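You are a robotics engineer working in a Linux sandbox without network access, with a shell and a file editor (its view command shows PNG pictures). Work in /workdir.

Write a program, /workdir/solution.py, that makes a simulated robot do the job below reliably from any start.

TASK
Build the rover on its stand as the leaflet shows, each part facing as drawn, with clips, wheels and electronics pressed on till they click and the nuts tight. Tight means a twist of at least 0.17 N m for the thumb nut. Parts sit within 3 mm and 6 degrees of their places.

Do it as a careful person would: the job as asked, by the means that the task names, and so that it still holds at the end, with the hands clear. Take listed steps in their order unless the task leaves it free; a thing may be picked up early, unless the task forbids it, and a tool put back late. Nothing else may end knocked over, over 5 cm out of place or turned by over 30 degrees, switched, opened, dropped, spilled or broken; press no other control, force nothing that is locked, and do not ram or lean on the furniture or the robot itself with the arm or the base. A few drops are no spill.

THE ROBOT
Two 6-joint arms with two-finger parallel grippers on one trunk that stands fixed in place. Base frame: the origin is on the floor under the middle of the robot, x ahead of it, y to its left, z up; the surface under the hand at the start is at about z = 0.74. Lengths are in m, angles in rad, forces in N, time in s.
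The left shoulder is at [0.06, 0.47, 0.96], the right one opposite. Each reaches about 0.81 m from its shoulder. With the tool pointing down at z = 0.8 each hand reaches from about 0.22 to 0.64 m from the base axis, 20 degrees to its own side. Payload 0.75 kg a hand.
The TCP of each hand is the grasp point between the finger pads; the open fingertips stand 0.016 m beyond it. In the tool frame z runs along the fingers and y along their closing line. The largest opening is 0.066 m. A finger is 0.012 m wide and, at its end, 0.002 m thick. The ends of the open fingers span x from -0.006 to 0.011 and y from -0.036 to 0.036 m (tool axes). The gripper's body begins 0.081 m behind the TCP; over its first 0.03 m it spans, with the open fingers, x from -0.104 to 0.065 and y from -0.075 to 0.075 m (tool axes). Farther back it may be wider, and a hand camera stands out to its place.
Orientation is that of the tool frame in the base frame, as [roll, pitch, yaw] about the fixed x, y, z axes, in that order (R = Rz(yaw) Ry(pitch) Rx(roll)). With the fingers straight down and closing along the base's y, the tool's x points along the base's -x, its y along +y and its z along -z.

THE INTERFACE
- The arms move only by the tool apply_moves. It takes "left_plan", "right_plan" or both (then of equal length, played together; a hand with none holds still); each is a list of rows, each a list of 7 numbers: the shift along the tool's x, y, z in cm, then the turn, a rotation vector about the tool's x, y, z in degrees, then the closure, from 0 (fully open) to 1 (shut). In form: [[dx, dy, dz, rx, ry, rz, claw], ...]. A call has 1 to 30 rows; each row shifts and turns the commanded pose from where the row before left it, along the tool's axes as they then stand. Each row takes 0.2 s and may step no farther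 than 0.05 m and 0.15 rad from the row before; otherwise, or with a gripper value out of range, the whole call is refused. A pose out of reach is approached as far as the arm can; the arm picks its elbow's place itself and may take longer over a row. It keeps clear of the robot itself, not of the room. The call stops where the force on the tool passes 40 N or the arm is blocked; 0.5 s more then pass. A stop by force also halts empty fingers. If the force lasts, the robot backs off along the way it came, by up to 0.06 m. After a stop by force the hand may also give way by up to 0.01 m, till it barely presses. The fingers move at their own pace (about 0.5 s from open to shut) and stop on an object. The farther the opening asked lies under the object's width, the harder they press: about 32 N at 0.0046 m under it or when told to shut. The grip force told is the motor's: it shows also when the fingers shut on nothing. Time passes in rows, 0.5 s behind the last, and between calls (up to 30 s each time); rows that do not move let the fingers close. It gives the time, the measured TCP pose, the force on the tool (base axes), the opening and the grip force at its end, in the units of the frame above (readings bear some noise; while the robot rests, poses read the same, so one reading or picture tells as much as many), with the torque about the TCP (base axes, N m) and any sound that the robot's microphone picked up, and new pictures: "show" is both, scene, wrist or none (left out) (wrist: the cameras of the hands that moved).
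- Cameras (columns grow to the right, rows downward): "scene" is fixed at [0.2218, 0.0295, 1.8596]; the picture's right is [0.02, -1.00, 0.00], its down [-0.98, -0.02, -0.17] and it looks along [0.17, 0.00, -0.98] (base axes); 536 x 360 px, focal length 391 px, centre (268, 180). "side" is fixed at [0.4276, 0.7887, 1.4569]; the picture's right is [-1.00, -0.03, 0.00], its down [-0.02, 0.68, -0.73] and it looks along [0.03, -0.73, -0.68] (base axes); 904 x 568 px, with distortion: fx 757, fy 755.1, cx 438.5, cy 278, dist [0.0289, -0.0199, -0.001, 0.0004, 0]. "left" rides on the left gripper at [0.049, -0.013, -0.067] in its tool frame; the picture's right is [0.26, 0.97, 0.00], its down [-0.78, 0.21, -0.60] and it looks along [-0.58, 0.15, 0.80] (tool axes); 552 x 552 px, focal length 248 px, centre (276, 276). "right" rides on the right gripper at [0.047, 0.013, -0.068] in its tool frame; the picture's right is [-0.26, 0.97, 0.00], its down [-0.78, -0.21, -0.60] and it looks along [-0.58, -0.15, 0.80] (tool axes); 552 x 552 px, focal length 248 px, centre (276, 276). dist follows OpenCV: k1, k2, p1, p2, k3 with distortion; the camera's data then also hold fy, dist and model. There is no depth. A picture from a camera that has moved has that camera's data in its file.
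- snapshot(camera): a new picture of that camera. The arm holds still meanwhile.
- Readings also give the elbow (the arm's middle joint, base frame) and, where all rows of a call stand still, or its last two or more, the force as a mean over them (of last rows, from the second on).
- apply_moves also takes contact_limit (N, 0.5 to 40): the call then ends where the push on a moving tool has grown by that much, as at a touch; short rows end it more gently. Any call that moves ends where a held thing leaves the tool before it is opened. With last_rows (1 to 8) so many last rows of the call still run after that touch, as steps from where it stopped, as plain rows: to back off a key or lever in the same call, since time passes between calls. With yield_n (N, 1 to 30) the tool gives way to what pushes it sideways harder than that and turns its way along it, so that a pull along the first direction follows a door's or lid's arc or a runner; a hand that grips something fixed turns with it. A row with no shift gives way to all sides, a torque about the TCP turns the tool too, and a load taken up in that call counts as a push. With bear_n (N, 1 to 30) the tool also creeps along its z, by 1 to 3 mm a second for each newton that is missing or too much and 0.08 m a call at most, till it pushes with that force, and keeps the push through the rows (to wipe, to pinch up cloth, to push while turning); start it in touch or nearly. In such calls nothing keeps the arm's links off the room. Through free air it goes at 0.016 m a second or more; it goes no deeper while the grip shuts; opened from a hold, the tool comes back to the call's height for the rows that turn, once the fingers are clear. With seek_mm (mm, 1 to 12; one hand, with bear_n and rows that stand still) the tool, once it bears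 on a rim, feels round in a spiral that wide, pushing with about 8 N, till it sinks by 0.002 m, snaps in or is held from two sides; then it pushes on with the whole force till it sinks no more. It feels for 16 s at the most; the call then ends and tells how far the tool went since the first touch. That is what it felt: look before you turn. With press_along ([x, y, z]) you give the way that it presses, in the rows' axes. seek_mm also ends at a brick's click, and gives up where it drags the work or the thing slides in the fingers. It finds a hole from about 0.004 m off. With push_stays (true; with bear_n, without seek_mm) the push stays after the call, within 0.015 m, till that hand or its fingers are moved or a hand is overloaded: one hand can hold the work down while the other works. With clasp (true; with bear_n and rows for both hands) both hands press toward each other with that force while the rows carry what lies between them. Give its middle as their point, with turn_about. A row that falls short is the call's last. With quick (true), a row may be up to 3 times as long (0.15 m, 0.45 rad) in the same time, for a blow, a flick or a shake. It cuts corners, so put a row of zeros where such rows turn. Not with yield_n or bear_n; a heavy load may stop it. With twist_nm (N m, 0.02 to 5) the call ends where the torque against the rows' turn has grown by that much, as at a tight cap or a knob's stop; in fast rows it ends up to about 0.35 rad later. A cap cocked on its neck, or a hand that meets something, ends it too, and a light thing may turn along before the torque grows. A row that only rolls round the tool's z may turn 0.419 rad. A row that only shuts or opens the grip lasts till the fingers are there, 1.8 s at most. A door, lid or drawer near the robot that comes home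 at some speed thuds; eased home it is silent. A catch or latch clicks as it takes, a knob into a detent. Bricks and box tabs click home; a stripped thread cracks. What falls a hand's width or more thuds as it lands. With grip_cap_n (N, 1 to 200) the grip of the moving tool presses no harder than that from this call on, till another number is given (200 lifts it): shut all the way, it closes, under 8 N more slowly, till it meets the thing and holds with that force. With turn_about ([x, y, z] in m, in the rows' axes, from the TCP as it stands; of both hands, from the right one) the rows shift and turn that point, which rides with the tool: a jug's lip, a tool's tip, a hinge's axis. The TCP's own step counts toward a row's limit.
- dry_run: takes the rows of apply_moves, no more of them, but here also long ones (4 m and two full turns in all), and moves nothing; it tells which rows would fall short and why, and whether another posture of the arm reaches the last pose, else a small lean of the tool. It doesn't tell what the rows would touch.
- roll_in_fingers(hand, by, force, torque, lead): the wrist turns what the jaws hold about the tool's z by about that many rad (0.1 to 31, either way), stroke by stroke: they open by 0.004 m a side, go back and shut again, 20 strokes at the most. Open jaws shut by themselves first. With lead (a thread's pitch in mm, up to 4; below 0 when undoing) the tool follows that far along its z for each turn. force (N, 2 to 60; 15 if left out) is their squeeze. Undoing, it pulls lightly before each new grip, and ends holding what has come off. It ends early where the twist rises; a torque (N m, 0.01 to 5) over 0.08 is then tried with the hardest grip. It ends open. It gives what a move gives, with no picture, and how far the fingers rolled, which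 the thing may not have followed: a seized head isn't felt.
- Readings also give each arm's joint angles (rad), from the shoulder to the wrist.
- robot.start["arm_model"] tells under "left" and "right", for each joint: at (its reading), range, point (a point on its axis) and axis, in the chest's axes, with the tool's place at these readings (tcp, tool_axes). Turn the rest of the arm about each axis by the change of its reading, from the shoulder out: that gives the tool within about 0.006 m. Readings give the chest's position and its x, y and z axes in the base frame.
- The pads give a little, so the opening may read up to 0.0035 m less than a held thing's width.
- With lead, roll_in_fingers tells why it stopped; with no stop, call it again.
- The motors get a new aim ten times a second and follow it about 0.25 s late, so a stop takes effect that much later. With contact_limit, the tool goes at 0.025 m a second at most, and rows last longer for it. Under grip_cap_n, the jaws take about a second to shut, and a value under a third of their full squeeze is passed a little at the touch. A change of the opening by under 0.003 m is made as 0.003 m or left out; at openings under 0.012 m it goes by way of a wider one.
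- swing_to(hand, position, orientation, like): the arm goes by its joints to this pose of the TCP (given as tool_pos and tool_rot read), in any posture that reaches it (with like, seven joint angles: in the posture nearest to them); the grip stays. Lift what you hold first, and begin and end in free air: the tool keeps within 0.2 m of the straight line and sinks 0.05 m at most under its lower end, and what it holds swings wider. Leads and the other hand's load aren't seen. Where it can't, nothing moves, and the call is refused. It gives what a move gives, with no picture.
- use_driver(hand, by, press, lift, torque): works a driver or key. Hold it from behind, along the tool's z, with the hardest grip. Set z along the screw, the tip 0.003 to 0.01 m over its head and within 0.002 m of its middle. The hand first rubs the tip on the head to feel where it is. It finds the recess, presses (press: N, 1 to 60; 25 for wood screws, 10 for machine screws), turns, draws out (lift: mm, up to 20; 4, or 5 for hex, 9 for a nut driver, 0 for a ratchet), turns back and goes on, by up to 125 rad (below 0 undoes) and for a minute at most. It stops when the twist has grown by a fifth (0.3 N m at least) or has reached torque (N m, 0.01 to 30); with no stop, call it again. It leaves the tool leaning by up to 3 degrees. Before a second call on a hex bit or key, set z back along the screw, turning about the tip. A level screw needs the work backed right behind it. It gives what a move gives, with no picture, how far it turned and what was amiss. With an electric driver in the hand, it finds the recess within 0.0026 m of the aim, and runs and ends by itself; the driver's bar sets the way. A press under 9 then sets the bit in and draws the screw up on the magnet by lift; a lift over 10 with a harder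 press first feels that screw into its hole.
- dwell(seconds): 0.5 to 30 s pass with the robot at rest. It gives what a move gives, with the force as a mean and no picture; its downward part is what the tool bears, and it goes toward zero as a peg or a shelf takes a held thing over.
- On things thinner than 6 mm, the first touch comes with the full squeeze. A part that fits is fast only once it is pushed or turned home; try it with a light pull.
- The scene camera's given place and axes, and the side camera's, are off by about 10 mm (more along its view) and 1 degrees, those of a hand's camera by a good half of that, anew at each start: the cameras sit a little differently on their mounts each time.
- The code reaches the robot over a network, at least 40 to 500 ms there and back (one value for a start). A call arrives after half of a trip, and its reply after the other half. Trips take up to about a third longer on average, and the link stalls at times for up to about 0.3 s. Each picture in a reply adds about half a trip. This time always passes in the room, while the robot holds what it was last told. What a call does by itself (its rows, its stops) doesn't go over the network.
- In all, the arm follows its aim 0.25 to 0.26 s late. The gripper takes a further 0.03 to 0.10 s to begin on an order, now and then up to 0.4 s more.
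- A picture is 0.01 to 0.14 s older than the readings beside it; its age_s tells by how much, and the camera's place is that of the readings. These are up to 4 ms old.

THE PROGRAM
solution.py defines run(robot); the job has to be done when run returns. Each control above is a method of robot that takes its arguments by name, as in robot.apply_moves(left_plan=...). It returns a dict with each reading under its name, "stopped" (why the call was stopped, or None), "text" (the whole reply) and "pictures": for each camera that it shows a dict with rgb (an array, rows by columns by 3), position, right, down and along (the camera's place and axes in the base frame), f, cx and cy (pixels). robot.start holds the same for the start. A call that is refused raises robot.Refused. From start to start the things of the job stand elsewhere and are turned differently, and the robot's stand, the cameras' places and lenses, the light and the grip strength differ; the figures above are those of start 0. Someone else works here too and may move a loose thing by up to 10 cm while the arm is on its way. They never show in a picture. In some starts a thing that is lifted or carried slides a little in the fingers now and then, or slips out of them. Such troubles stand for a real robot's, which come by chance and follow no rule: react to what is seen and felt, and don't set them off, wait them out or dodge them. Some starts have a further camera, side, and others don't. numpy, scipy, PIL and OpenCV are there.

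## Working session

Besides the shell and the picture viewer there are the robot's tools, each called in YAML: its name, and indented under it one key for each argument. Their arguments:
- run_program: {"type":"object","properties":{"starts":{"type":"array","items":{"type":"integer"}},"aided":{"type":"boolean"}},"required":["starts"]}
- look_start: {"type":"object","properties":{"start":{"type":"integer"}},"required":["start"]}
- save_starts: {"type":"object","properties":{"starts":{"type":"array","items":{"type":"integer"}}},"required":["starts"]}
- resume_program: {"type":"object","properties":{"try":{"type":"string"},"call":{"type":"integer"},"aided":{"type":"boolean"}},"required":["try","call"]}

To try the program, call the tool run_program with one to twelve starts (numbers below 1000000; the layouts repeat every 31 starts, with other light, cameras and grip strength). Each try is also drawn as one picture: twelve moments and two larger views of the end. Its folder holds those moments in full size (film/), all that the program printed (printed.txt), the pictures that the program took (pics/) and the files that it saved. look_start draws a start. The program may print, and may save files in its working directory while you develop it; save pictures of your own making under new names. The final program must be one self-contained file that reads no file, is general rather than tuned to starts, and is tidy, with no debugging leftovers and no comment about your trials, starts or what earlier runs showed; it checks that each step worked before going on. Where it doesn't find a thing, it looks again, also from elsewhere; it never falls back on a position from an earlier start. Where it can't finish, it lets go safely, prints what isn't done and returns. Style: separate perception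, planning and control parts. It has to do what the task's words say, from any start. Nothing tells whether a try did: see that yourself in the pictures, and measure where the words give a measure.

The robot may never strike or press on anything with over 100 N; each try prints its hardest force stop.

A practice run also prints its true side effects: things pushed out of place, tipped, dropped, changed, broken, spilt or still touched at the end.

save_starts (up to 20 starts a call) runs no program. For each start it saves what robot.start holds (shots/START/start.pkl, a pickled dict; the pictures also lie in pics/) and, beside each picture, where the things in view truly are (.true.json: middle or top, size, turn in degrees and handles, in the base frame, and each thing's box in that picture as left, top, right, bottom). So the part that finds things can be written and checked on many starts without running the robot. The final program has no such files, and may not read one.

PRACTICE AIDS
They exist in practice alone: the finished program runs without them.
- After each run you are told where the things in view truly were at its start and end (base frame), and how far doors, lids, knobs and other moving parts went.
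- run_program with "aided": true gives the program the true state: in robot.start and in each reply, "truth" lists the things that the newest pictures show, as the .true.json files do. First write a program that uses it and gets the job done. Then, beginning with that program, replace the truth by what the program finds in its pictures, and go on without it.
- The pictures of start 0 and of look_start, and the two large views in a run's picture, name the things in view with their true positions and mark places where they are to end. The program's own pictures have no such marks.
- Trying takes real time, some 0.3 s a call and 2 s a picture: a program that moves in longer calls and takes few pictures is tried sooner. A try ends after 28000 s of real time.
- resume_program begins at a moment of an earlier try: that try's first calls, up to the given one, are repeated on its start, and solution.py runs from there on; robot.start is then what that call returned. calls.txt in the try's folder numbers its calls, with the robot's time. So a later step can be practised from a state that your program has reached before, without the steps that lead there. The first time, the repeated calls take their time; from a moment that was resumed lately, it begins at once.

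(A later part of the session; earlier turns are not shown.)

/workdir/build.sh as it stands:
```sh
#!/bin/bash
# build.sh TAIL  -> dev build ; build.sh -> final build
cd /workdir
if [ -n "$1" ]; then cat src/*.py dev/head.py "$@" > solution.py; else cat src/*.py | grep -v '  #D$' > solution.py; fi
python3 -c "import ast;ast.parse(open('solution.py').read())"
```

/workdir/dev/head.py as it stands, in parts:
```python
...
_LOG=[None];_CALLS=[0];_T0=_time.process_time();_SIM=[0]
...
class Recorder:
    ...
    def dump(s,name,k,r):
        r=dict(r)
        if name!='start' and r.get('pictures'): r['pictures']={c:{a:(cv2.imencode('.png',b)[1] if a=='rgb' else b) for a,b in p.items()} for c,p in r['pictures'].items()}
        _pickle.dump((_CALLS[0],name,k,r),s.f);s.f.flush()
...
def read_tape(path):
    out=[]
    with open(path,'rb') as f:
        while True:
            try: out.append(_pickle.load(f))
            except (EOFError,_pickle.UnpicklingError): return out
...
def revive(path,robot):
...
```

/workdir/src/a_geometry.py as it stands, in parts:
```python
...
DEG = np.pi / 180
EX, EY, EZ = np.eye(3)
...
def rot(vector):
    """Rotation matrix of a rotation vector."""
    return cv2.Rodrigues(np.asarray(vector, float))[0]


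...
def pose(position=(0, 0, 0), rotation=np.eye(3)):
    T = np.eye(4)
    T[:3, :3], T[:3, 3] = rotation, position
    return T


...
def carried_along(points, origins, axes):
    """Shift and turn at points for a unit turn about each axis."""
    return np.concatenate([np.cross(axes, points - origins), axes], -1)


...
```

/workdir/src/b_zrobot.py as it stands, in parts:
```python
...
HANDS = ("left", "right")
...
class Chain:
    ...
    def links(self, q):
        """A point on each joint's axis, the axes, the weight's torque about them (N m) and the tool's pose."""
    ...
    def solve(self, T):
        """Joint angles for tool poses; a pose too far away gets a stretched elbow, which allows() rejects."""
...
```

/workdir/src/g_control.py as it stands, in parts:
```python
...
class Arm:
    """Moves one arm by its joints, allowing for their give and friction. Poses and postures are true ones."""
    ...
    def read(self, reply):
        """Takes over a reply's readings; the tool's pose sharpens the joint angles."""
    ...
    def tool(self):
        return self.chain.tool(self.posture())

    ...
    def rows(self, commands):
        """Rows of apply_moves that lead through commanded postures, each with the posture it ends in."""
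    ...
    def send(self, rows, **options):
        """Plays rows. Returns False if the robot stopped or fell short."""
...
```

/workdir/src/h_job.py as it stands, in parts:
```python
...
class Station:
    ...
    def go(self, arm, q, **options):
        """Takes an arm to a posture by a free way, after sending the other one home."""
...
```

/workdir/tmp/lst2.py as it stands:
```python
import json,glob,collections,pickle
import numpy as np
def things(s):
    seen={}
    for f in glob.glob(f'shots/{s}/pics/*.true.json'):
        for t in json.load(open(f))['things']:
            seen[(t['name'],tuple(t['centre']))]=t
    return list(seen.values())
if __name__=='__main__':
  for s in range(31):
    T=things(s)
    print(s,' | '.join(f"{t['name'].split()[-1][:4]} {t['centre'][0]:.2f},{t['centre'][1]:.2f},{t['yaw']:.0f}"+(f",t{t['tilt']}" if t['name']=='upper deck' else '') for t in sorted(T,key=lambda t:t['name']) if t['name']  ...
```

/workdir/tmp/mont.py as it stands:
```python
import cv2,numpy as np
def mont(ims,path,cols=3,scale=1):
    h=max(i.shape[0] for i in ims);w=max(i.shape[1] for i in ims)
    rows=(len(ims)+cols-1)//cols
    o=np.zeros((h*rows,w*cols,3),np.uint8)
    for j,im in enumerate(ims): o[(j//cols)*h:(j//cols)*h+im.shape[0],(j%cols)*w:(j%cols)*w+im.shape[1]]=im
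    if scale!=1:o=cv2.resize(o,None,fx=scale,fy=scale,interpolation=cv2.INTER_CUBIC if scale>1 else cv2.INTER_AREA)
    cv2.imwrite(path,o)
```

View /workdir/tmp/a.png

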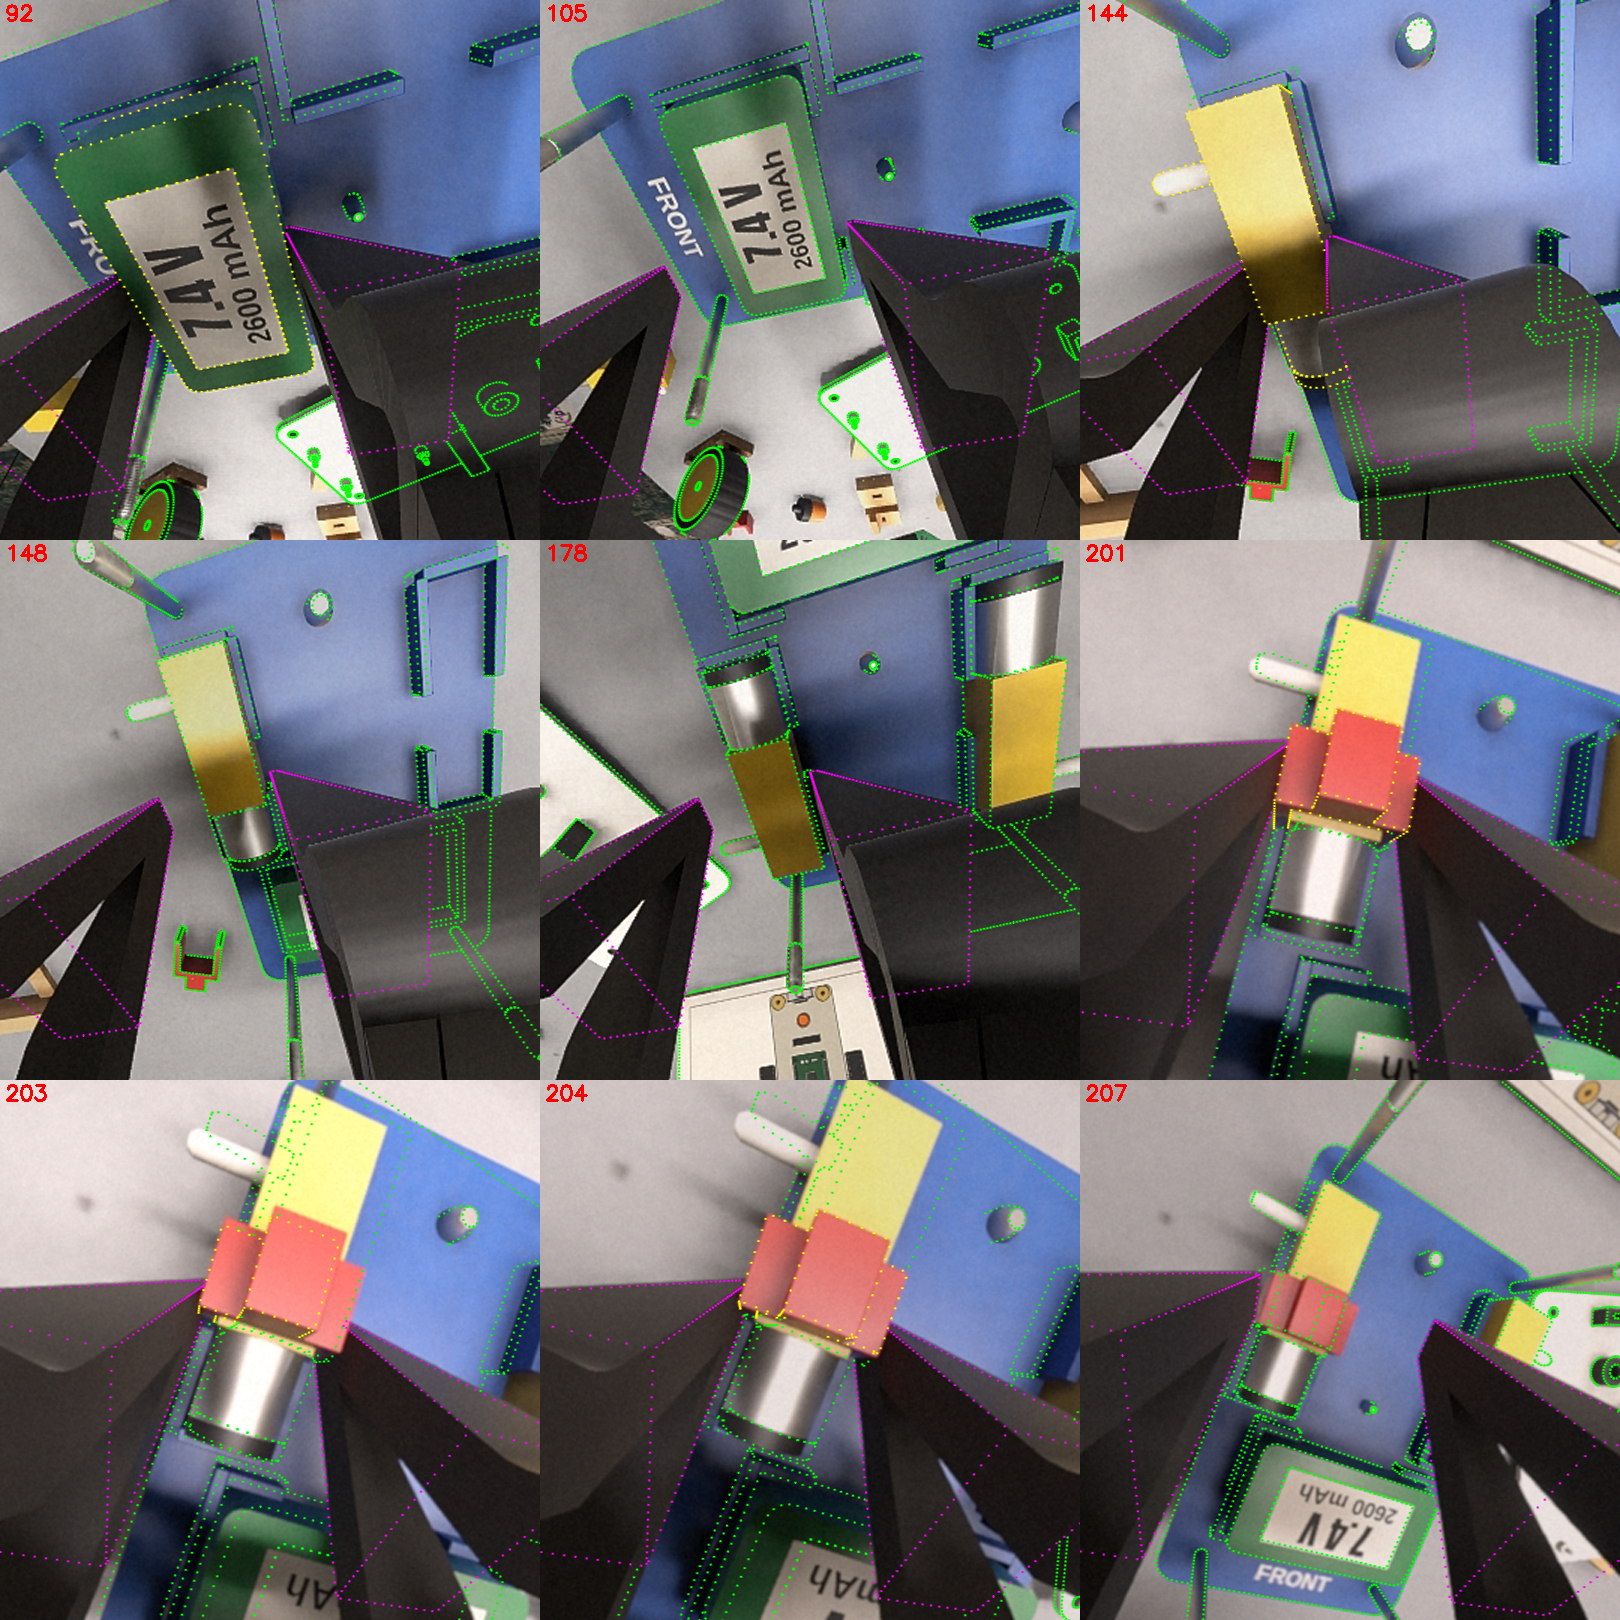

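```bash
cd /workdir && cat > dev/tapelib.py <<'E'
def joint_log(*runs):
    """(call, hand, commands per row, reading, force) from tapes that follow each other"""
    arms={};out=[];cmd={};last=-1
    for run,upto in runs:
        tape=read_tape(glob.glob('/workdir/runs/%03d_*'%run)[0]+'/tape.pkl')
        if not arms:
            class R: start=tape[0][3]
            arms={h:Arm(R,h) for h in HANDS}
        for n,name,k,r in tape[1:]:
            if n>upto: break
            if name=='swing_to':
                a=arms[k['hand']];a.read(r);cmd[a.hand]=pose(np.array(k['position'])*1000,Rotation.from_euler('xyz',k['orientation']).as_matrix())
            if name=='apply_moves':
                for h in HANDS:
                    if h+'_plan' in k:
                        a=arms[h];before=a.reading;a.read(r);Ts=[cmd[h]]
                        for row in k[h+'_plan']: Ts.append(Ts[-1]@pose(np.array(row[:3])*10,rot(np.array(row[3:6])*DEG)))
                        cmd[h]=Ts[-1]
                        out.append(dict(n=n,hand=h,cmds=a.chain.solve(np.array(Ts)),before=before,q=a.reading,force=a.force,tau=a.chain.links(a.reading)[2],chain=a.chain,t=r['time_s'],stopped=r['stopped']))
                        if r['stopped']: cmd[h]=a.chain.tool(a.reading)
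    return out
E
cat > tmp/q.py <<'E'
exec(open('dev/lib.py').read());exec(open('dev/tapelib.py').read())
np.set_printoptions(precision=1,suppress=True,linewidth=200,sign=' ',formatter={'float':lambda x:'%6.1f'%x})
L=joint_log((14,43),(15,65),(16,999)) if False else None
import shutil
E
ls runs/014_start23 runs/015_start23 | tr '\n' ' '; cat > tmp/q.py <<'E'
exec(open('dev/lib.py').read());exec(open('dev/tapelib.py').read())
_g=glob.glob
glob.glob=lambda p:[x for x in _g(p) if 'start23' in x] if '/runs/' in p else _g(p)
np.set_printoptions(precision=1,suppress=True,linewidth=200,formatter={'float':lambda x:'%5.1f'%x})
L=joint_log((14,43),(15,65),(16,999))
for e in L:
    if 85<=e['n']<=101 or 136<=e['n']<=145 or 157<=e['n']<=175:
        print(e['n'],len(e['cmds'])-1,'dcmd',(e['cmds'][-1]-e['cmds'][0])*1e3,'dq',(e['q']-e['before'])*1e3,'cmd-q',(e['cmds'][-1]-e['q'])*1e3,'F',e['force'],'tau',e['tau'][1:3])
E
python3 tmp/q.py
```

```text
runs/014_start23: calls.txt film film.png log.txt pics printed.txt solution.py stock.pkl tape.pkl  runs/015_start23: calls.txt film film.png log.txt looks pics printed.txt solution.py state65.pkl tape.pkl 85 21 dcmd [-79.1 220.4 -43.1 -44.4 -169.4 1867.6] dq [-78.6 218.2 -51.7 -42.2 -163.8 1875.4] cmd-q [ -2.9  -5.6  -9.4  -4.2  -2.5  -5.1] F [  0.5   0.7   2.3] tau [  8.2   3.1]
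86 7 dcmd [ -0.0  23.9   7.0   0.2 -29.0  -1.9] dq [ -0.5  27.0   3.3   0.1 -25.1   0.2] cmd-q [ -2.5  -8.8  -5.8  -4.1  -6.5  -7.2] F [ -4.5  -5.7   3.1] tau [  8.2   3.1]
87 3 dcmd [  5.7  -0.0   0.0  -5.7  -6.6  -2.2] dq [ -0.1   1.0   1.7  -1.2 -12.1  -7.0] cmd-q [  3.3  -9.8  -7.5  -8.6  -0.9  -2.4] F [ -2.1  -2.4   1.3] tau [  8.2   3.1]
88 3 dcmd [  0.0 -33.8   4.4  -2.8  10.3   6.9] dq [  1.1  -3.4   0.9 -10.9   7.9   8.5] cmd-q [  2.3 -40.1  -3.9  -0.4   1.5  -4.1] F [  7.7   9.8  -5.4] tau [  8.2   3.1]
89 3 dcmd [  1.1  -0.0   0.0   9.2 -10.3   0.0] dq [  0.2  -0.6  -0.3   6.8  -3.6   0.1] cmd-q [  3.2 -39.5  -3.6   2.0  -5.2  -4.2] F [  5.6   7.2  -4.7] tau [  8.2   3.1]
90 3 dcmd [ -6.1   0.0  -0.0  -3.9   0.0  -3.7] dq [ -0.9  -0.8   0.0  -0.1  -0.1  -3.5] cmd-q [ -2.0 -38.7  -3.6  -1.8  -5.1  -4.5] F [  7.1   9.8  -4.4] tau [  8.2   3.1]
91 7 dcmd [  4.9  43.9   4.9   0.9 -16.2   0.0] dq [ -0.4   1.8   1.3  -0.3 -12.1   4.7] cmd-q [  3.3   3.4  -0.0  -0.5  -9.2  -9.2] F [ -4.7  -6.6  10.9] tau [  8.2   3.1]
92 2 dcmd [  0.0   0.0   0.0   0.0   0.0   0.0] dq [ -0.1   0.4  -0.8   0.1   0.2  -0.6] cmd-q [  3.4   3.0   0.7  -0.6  -9.3  -8.6] F [ -7.1  -9.8  10.4] tau [  8.2   3.1]
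93 3 dcmd [ -0.8 -45.1  -2.3  -0.0  24.4  -1.5] dq [ -0.1  -4.1   5.5   0.5  11.7  -2.5] cmd-q [  2.7 -38.0  -7.0  -1.1   3.3  -7.7] F [  8.8  11.3  -5.3] tau [  8.2   3.1]
94 3 dcmd [  1.0  -0.0   0.0  -0.0   0.0  -2.3] dq [  1.0  -0.8   1.0  -0.7   0.2  -0.4] cmd-q [  2.7 -37.2  -8.0  -0.5   3.2  -9.5] F [ 10.2  12.6  -5.4] tau [  8.2   3.1]
95 3 dcmd [ -0.0   0.0   0.0   6.7  -8.9   0.0] dq [  0.7  -0.7   0.1   5.3  -3.8  -5.0] cmd-q [  2.1 -36.5  -8.1   1.0  -2.0  -4.6] F [  8.1   9.7  -4.6] tau [  8.2   3.1]
96 3 dcmd [ -6.3  -0.0   0.0  -3.7  10.4   0.0] dq [ -2.4  -0.4   1.9   1.8   0.5  -3.4] cmd-q [ -1.9 -36.1 -10.0  -4.5   7.8  -1.2] F [  9.5  12.7  -5.4] tau [  8.2   3.1]
97 3 dcmd [  4.9  -0.0   0.0  -2.9  -0.0   6.4] dq [ -0.1  -0.9  -0.2  -2.6   8.9   1.4] cmd-q [  3.2 -35.2  -9.8  -4.8  -1.0   3.8] F [  2.3   2.3  -5.3] tau [  8.2   3.1]
98 3 dcmd [  0.7   0.0  -0.0  -0.0 -11.7   2.8] dq [  0.5   0.1  -0.8  -2.0  -8.0   4.4] cmd-q [  3.4 -35.4  -9.0  -2.9  -4.8   2.2] F [  5.5   6.6  -4.3] tau [  8.2   3.1]
99 7 dcmd [  0.5  38.9  14.7   0.7 -21.5  -1.0] dq [  0.3   8.1  16.2   0.6 -31.2   0.3] cmd-q [  3.5  -4.6 -10.6  -2.8   4.9   0.9] F [  0.8   0.8   2.5] tau [  8.2   3.1]
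100 2 dcmd [  0.0   0.0   0.0   0.0   0.0   0.0] dq [ -0.1   0.8  -0.0   0.5   0.0  -1.1] cmd-q [  3.7  -5.4 -10.5  -3.3   4.9   2.0] F [  0.7   0.9   2.4] tau [  8.2   3.1]
101 4 dcmd [  0.1  10.5  -6.5  -0.4 -14.1   2.6] dq [ -0.3   3.2  -2.6   0.8  -0.9   2.2] cmd-q [  4.1   1.9 -14.3  -4.6  -8.2   2.5] F [ -7.2 -10.1   7.7] tau [  8.2   3.1]
136 30 dcmd [-236.9  97.5 -256.3 -134.8 -76.2 -2121.3] dq [-237.8  52.3 -235.9 -136.0 -93.0 -2123.1] cmd-q [ -0.0   1.4 -22.1  -2.5   9.4  -0.1] F [  1.4   1.5   2.5] tau [  8.9   3.4]
137 8 dcmd [  5.1  17.9  20.7  -2.9 -36.1   7.6] dq [  1.3  18.4  13.8  -2.9 -33.0  11.5] cmd-q [  3.9   0.8 -15.1  -2.4   6.3  -3.9] F [  0.8   0.8   4.5] tau [  8.9   3.3]
138 3 dcmd [  0.8   3.1  -2.3  -0.0   0.0  -2.3] dq [  0.4  -0.1   0.7  -1.9  -1.5   1.6] cmd-q [  4.2   4.0 -18.1  -0.5   7.8  -7.8] F [  2.1   2.5   6.3] tau [  8.9   3.3]
139 3 dcmd [  0.6   2.7  -2.1   5.0  -0.0  -3.2] dq [  0.3  13.5  -7.6   5.3   5.8  -9.8] cmd-q [  4.5  -6.8 -12.6  -0.8   2.1  -1.1] F [ -9.2 -12.3   1.3] tau [  8.9   3.3]
140 3 dcmd [ -6.6 -41.8  -2.9  -0.0   1.8   4.0] dq [ -0.5 -10.8  -1.0   2.9   1.6   2.7] cmd-q [ -1.6 -37.9 -14.5  -3.7   2.2   0.2] F [  7.5   9.9  -5.0] tau [  8.9   3.4]
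141 3 dcmd [  0.0  37.5  -0.6  -3.0  -2.3  -0.0] dq [ -0.7  -0.5   4.5  -4.5  -5.7   1.6] cmd-q [ -1.0   0.1 -19.6  -2.2   5.7  -1.4] F [  1.9   2.6   2.2] tau [  8.9   3.4]
142 3 dcmd [ -1.2   0.0  -0.0   8.8   0.0   0.0] dq [  0.0   4.0  -1.9   4.4   4.0   0.5] cmd-q [ -2.2  -3.9 -17.8   2.1   1.6  -1.8] F [-10.0 -12.2   0.7] tau [  8.9   3.3]
143 6 dcmd [  6.6  11.8  15.7 -10.3 -14.2   3.4] dq [  0.7   9.7   9.0  -3.5 -15.7  -2.5] cmd-q [  3.7  -1.9 -11.0  -4.7   3.1   4.1] F [ -3.4  -4.8   3.1] tau [  8.9   3.3]
144 2 dcmd [  0.0   0.0   0.0   0.0   0.0   0.0] dq [  0.0   0.0   0.0   0.0   0.0   0.0] cmd-q [  3.7  -1.9 -11.0  -4.7   3.1   4.1] F [ -4.2  -5.8   3.2] tau [  8.9   3.3]
145 2 dcmd [  0.0   0.0   0.0   0.0   0.0   0.0] dq [  0.1   0.8  -1.2  -0.0   0.5   2.0] cmd-q [  3.6  -2.7  -9.8  -4.7   2.6   2.1] F [ -4.1  -5.4   4.3] tau [  8.9   3.3]
157 18 dcmd [-241.7 451.2 -958.5 -56.3 539.1 -352.9] dq [-241.6 429.2 -962.5 -60.3 543.5 -352.0] cmd-q [ -0.1  -6.5  -7.2   1.9   0.1  -2.9] F [  1.0   1.2   2.7] tau [  8.6   3.4]
158 8 dcmd [  5.4  20.5  13.9   2.2 -32.7  -5.9] dq [  2.0  19.3  11.4   4.9 -31.5  -7.2] cmd-q [  3.2  -5.2  -4.6  -0.8  -1.2  -1.6] F [  1.7   1.1   5.3] tau [  8.6   3.4]
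159 3 dcmd [ -6.8   2.6   0.0  -0.0  -2.2   3.8] dq [  0.1   0.1  -0.2   0.0  -0.1   0.1] cmd-q [ -3.6  -2.8  -4.5  -0.9  -3.3   2.2] F [ -5.0  -4.3   6.8] tau [  8.6   3.4]
160 3 dcmd [ -0.8   2.5  -0.0   0.0  -1.1   3.1] dq [  0.1   0.6  -1.2  -0.6   0.5   0.1] cmd-q [ -4.5  -0.9  -3.3  -0.3  -5.0   5.1] F [ -6.1  -5.3   7.4] tau [  8.6   3.4]
161 3 dcmd [ -0.8   2.3   0.9  -0.0  -0.0   3.1] dq [ -0.3  -0.7   1.6   0.8  -4.0   3.7] cmd-q [ -5.0   2.1  -4.0  -1.1  -1.0   4.6] F [  4.9   4.7  11.9] tau [  8.6   3.4]
162 3 dcmd [ -0.4   2.0   1.4  -2.7   2.7  -0.0] dq [ -0.8  -0.4   1.9   0.9  -3.2   0.4] cmd-q [ -4.6   4.5  -4.5  -4.6   4.9   4.2] F [  1.1   1.7  10.9] tau [  8.6   3.4]
163 3 dcmd [  8.2   1.5   1.8  -1.8   2.4   0.0] dq [  1.3  -0.3   0.0  -3.2   0.3   2.0] cmd-q [  2.4   6.2  -2.7  -3.2   7.0   2.1] F [ -3.7  -3.4   9.5] tau [  8.6   3.4]
164 7 dcmd [ -5.7   1.4   3.2   0.7 -21.3 -11.5] dq [ -0.2   0.1   0.2  -0.1 -11.1  -3.3] cmd-q [ -3.1   7.5   0.3  -2.4  -3.2  -6.1] F [  0.5   0.3  13.5] tau [  8.6   3.4]
165 2 dcmd [  0.0   0.0   0.0   0.0   0.0   0.0] dq [ -0.0   0.1  -0.2  -0.2  -1.5  -0.0] cmd-q [ -3.1   7.4   0.5  -2.2  -1.7  -6.1] F [  0.8   0.8  13.7] tau [  8.6   3.4]
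166 4 dcmd [ -0.1 -12.0 -11.5  -0.0  18.4   0.0] dq [  0.0   0.6  -1.6   0.8   8.4  -0.9] cmd-q [ -3.2  -5.2  -9.4  -3.0   8.4  -5.2] F [ -5.1  -4.1   3.5] tau [  8.6   3.4]
167 3 dcmd [  7.1 -36.7  12.6  -0.0   6.0  -0.0] dq [ -0.3  -1.0   6.4  -0.4  11.3  -3.6] cmd-q [  4.1 -40.9  -3.1  -2.6   3.1  -1.6] F [ 10.2   9.3  -4.0] tau [  8.6   3.4]
168 3 dcmd [  0.6   0.0  -0.0  -0.0  -9.9   5.5] dq [  1.8  -0.5  -0.5  -1.0   0.8   2.0] cmd-q [  2.9 -40.4  -2.6  -1.6  -7.6   1.9] F [  5.5   4.8  -4.5] tau [  8.6   3.4]
169 3 dcmd [ -6.4  -0.0   0.0  -0.0  -4.4   3.9] dq [  0.2  -1.0   0.8  -2.8  -8.0   6.3] cmd-q [ -3.6 -39.4  -3.5   1.2  -4.1  -0.5] F [  9.3   8.8  -4.0] tau [  8.6   3.4]
170 3 dcmd [ -0.0   0.0   0.0   0.0   7.8  -0.0] dq [ -0.6  -1.4   1.4   0.7   2.7   2.7] cmd-q [ -3.0 -38.0  -4.9   0.5   1.0  -3.2] F [  8.1   7.7  -4.2] tau [  8.6   3.4]
171 3 dcmd [  6.7  33.1  -0.0   0.0  -4.9  -7.3] dq [  0.2  -0.2   6.9   1.1  -9.9  -7.8] cmd-q [  3.4  -4.7 -11.8  -0.6   6.0  -2.7] F [  4.0   3.0   3.4] tau [  8.6   3.4]
172 6 dcmd [ -6.8  10.4   8.7   2.7 -19.0   0.0] dq [ -0.5   3.1  -3.6   1.4  -3.6  -2.5] cmd-q [ -2.9   2.6   0.5   0.7  -9.4  -0.2] F [ -1.1  -1.5   9.7] tau [  8.6   3.4]
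173 2 dcmd [  0.0   0.0   0.0   0.0   0.0   0.0] dq [ -0.9  10.0   2.8  -1.2  -6.9   2.3] cmd-q [ -2.0  -7.5  -2.3   1.9  -2.5  -2.5] F [  1.0   0.8   3.5] tau [  8.6   3.4]
174 4 dcmd [ -1.3   8.8   1.1   0.1  -9.8   3.8] dq [ -1.0   3.7  -0.4   3.2  -5.4   2.9] cmd-q [ -2.2  -2.3  -0.8  -1.1  -6.9  -1.6] F [ -4.8  -3.9   6.7] tau [  8.6   3.4]
175 2 dcmd [  0.0   0.0   0.0   0.0   0.0   0.0] dq [  0.0   0.2  -0.4   0.0  -0.2   0.0] cmd-q [ -2.2  -2.5  -0.4  -1.1  -6.7  -1.6] F [ -5.1  -4.3   6.9] tau [  8.6   3.4]
```

```bash
cd /workdir && sed -i "s/force=a.force,tau/force=a.force,torque=np.array(r[h+'_torque']),ft=np.array(r[h+'_ft_force']),raw=np.array(r[h+'_joint angles'])[[0,1,3,4,5,6]]*a.signs,tau/" dev/tapelib.py && cat > tmp/q.py <<'E'
exec(open('dev/lib.py').read());exec(open('dev/tapelib.py').read())
import matplotlib; matplotlib.use('Agg'); import matplotlib.pyplot as plt
_g=glob.glob
glob.glob=lambda p:[x for x in _g(p) if 'start23' in x] if '/runs/' in p else _g(p)
L=[e for e in joint_log((14,43),(15,65),(16,999)) if e['n']>44 and e['n']<200]
fig,ax=plt.subplots(2,6,figsize=(20,8))
for h,row in zip(HANDS,ax):
    E=[e for e in L if e['hand']==h];X=[];Y=[];G=[]
    for e in E:
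        o,a,g,T=e['chain'].links(e['q']);J=carried_along(T[:3,3],o,a)
        Y.append(-(J[:,:3]@e['ft']/1000+J[:,3:]@e['torque']));X.append((e['cmds'][-1]-e['q'])*1e3);G.append(g)
    X,Y,G=map(np.array,(X,Y,G))
    for j in range(6):
        row[j].scatter(X[:,j],Y[:,j],c=G[:,j],s=12);row[j].grid();row[j].set_title(f'{h} {j}')
        A=np.c_[X[:,j]/1e3,G[:,j],1+0*X[:,j]];c=np.linalg.lstsq(A,Y[:,j],rcond=None)[0];print(h,j,c,(A@c-Y[:,j]).std())
plt.tight_layout();plt.savefig('tmp/a.png',dpi=80)
E
rm -f tmp/a.png; python3 tmp/q.py
```

```text
Traceback (most recent call last):
  File "/workdir/tmp/q.py", line 2, in <module>
    import matplotlib; matplotlib.use('Agg'); import matplotlib.pyplot as plt
    ^^^^^^^^^^^^^^^^^
ModuleNotFoundError: No module named 'matplotlib'
```

```bash
cd /workdir && cat >> dev/tapelib.py <<'E'
def scatter(X,Y,title='',C=None,size=(330,300),line=False):
    w,h=size;im=np.full((h,w,3),255,np.uint8);X=np.asarray(X,float);Y=np.asarray(Y,float)
    x0,x1,y0,y1=X.min(),X.max()+1e-9,Y.min(),Y.max()+1e-9
    f=lambda x,y:(int(35+(x-x0)/(x1-x0)*(w-45)),int(h-20-(y-y0)/(y1-y0)*(h-40)))
    cv2.line(im,f(x0,0),f(x1,0),(200,200,200));cv2.line(im,f(0,y0),f(0,y1),(200,200,200))
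    col=cv2.applyColorMap(((np.asarray(C)-np.min(C))/(np.ptp(C)+1e-9)*255).astype(np.uint8),cv2.COLORMAP_JET)[:,0].tolist() if C is not None else [(200,0,0)]*len(X)
    for k,(x,y) in enumerate(zip(X,Y)):
        cv2.circle(im,f(x,y),2,col[k],-1)
        if line and k: cv2.line(im,f(X[k-1],Y[k-1]),f(x,y),(170,170,170))
    for t,p in ((title,(60,12)),('%.3g'%y1,(0,25)),('%.3g'%y0,(0,h-22)),('%.3g'%x0,(30,h-4)),('%.3g'%x1,(w-45,h-4))): cv2.putText(im,t,p,0,0.42,(0,0,0))
    return im
def grid(ims,cols):
    while len(ims)%cols: ims.append(255+0*ims[0])
    cv2.imwrite('/workdir/tmp/a.png',np.vstack([np.hstack(ims[k:k+cols]) for k in range(0,len(ims),cols)]))
E
cat > tmp/q.py <<'E'
exec(open('dev/lib.py').read());exec(open('dev/tapelib.py').read())
_g=glob.glob
glob.glob=lambda p:[x for x in _g(p) if 'start23' in x] if '/runs/' in p else _g(p)
L=[e for e in joint_log((14,43),(15,65),(16,999)) if e['n']>44 and e['n']<200]
ims=[]
for h in HANDS:
    E=[e for e in L if e['hand']==h];X=[];Y=[];G=[]
    for e in E:
        o,a,g,T=e['chain'].links(e['q']);J=carried_along(T[:3,3],o,a)
        Y.append(-(J[:,:3]@e['ft']/1000+J[:,3:]@e['torque']));X.append((e['cmds'][-1]-e['q'])*1e3);G.append(g)
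    X,Y,G=map(np.array,(X,Y,G))
    for j in range(6):
        ims.append(scatter(X[:,j],Y[:,j],f'{h} {j}',G[:,j]))
        A=np.c_[X[:,j]/1e3,G[:,j],1+0*X[:,j]];c=np.linalg.lstsq(A,Y[:,j],rcond=None)[0];print(h,j,c,(A@c-Y[:,j]).std())
grid(ims,6)
E
rm -f tmp/a.png; python3 tmp/q.py
```

```text
left 0 [54.8   0.   -0.31] 0.6124752994313167
left 1 [139.71   0.25   0.25] 0.9272111783658543
left 2 [199.79   0.44   0.01] 1.1627502196363322
left 3 [14.43  0.27  0.01] 0.2282110418335494
left 4 [52.59  1.72 -0.12] 0.9024411038789765
left 5 [-2.59  0.4   0.01] 0.0462471030130863
right 0 [37.68  0.    0.01] 0.3003082444256211
right 1 [109.81   0.3   -0.01] 1.475888353936008
right 2 [100.66   1.02  -2.07] 1.8391351474319897
right 3 [-0.11 -0.01 -0.  ] 0.1513785745234312
right 4 [88.53 -0.37  0.05] 1.4841043583928786
right 5 [2.71 0.51 0.01] 0.03135529738960863
```

View /workdir/tmp/a.png

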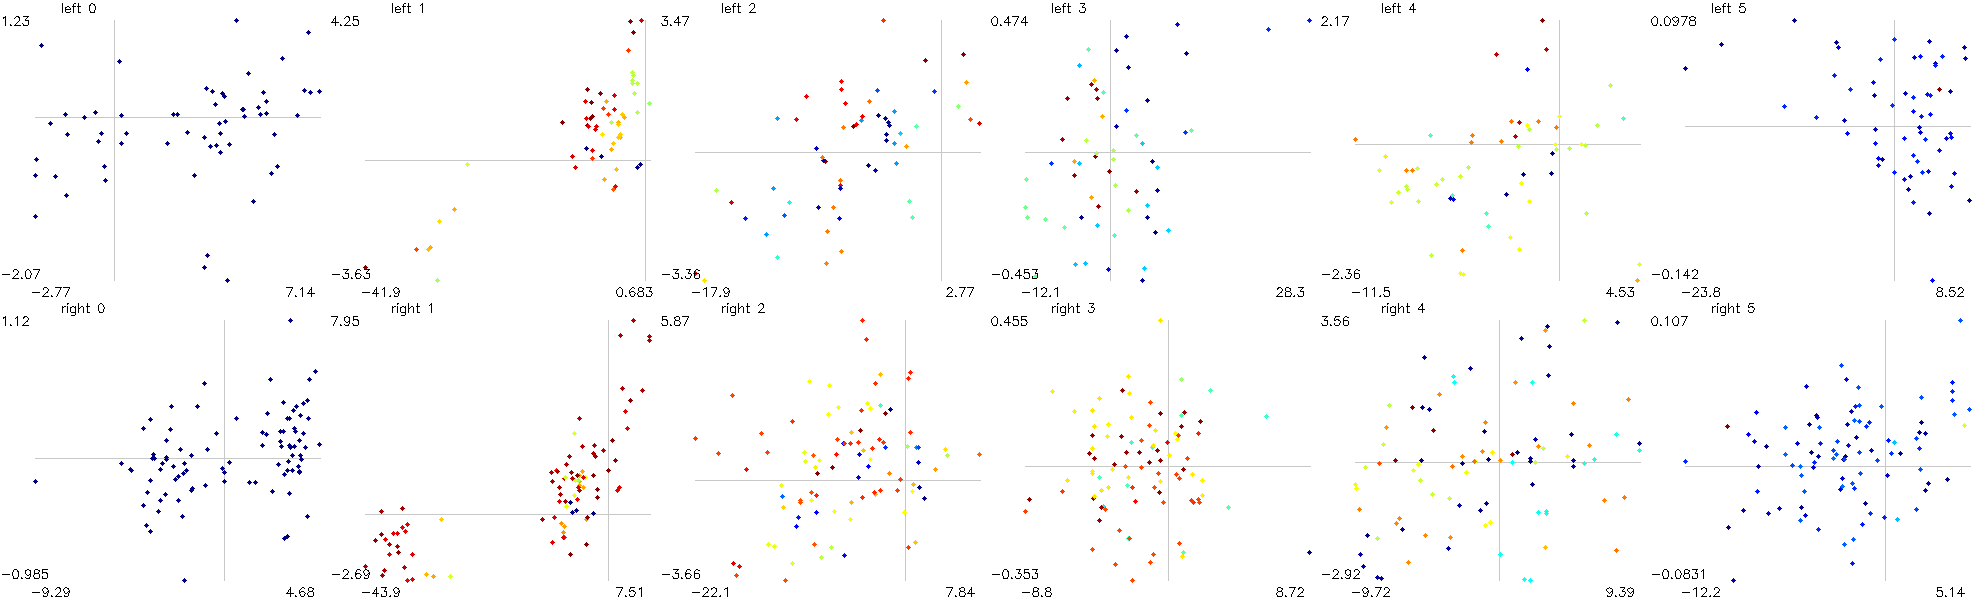

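```bash
cd /workdir && cat > tmp/tail.py <<'E'
def run(robot):
    _LOG[0]=open('log.txt','w');robot=Recorder(robot)
    st=revive('/workdir/runs/015_start23/state65.pkl',robot);arm=st.arms[1];out=[]
    T=pose((450,-89,900),rot(np.pi*EY)@rot(0.3*EZ));q0=arm.chain.solve(T);st.go(arm,q0,still=2)
    def cmd(tag,*cs):
        b=arm.reading;arm.send(arm.rows(cs));out.append((tag,arm.command,arm.reading,arm.force,arm.reply['time_s']))
    c0=arm.command.copy();E=np.eye(6)/1000
    for k in range(8): cmd('still',c0,c0)
    for j,d,n in ((4,2,14),(0,1,10),(3,2,10),(2,2,12),(1,2,14)):
        c=c0.copy()
        for s in (1,-1):
            for k in range(n): c=c+s*d*E[j];cmd(f'step{j}',c)
    up=arm.chain.solve(pose((0,0,20))@T)-q0
    for n in (1,2,4,8):
        for k in range(8):
            cmd('up',c0+up/2-20*E[1],c0+up-35*E[1]);cmd(f'down{n}',*[c0+up*(1-(i+1)/n) for i in range(n)])
            if k>5: cmd('rest',c0,c0)
    _pickle.dump(out,open('out.pkl','wb'))
E
./build.sh tmp/tail.py
```

```text
(no output)
```

resume_program:
  try: "015_start23"
  call: 65

```text
start 23: the program ran to its end; ended at 429 s after 202 calls; force stops 0; side effects: none; picture: runs/017_start23/film.png
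truly, at the start (base frame, m): rover chassis middle [0.357, 0.157, 0.784], turned -92.0 degrees; upper deck middle [0.465, -0.215, 0.767], turned 112.0 degrees; rover battery middle [0.28, -0.018, 0.75], turned 21.0 degrees; rover motor middle [0.238, 0.063, 0.751], turned 23.0 degrees; rover motor middle [0.25, -0.149, 0.751], turned 148.0 degrees; tall spacer middle [0.612, 0.25, 0.761], turned -140.0 degrees; tall spacer middle [0.487, 0.151, 0.761], turned -4.0 degrees; tall spacer middle [0.547, 0.078, 0.761], turned 103.0 degrees; tall spacer middle [0.33, 0.336, 0.761], turned 149.0 degrees; rover wheel middle [0.258, 0.294, 0.776], turned -171.0 degrees; motor clip middle [0.335, 0.048, 0.748], turned -112.0 degrees; rover wheel middle [0.267, -0.266, 0.776], turned 30.0 degrees; motor clip middle [0.235, -0.394, 0.748], turned 174.0 degrees; thumb nut middle [0.568, -0.437, 0.746], turned -140.0 degrees; thumb nut middle [0.614, -0.351, 0.746], turned 77.0 degrees; thumb nut middle [0.457, -0.41, 0.746], turned 39.0 degrees
truly, at the end (base frame, m): rover chassis middle [0.425, -0.05, 0.804], turned -90.0 degrees; upper deck middle [0.465, -0.215, 0.767], turned 112.0 degrees; rover battery middle [0.28, -0.018, 0.75], turned 21.0 degrees; rover motor middle [0.238, 0.063, 0.751], turned 23.0 degrees; rover motor middle [0.25, -0.149, 0.751], turned 148.0 degrees; tall spacer middle [0.612, 0.25, 0.761], turned -140.0 degrees; tall spacer middle [0.487, 0.151, 0.761], turned -4.0 degrees; tall spacer middle [0.547, 0.078, 0.761], turned 103.0 degrees; tall spacer middle [0.33, 0.336, 0.761], turned 149.0 degrees; rover wheel middle [0.258, 0.294, 0.776], turned -171.0 degrees; motor clip middle [0.335, 0.048, 0.748], turned -112.0 degrees; rover wheel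 middle [0.267, -0.266, 0.776], turned 30.0 degrees; motor clip middle [0.235, -0.394, 0.748], turned 174.0 degrees; thumb nut middle [0.568, -0.437, 0.746], turned -140.0 degrees; thumb nut middle [0.614, -0.351, 0.746], turned 77.0 degrees; thumb nut middle [0.457, -0.41, 0.746], turned 39.0 degrees
```

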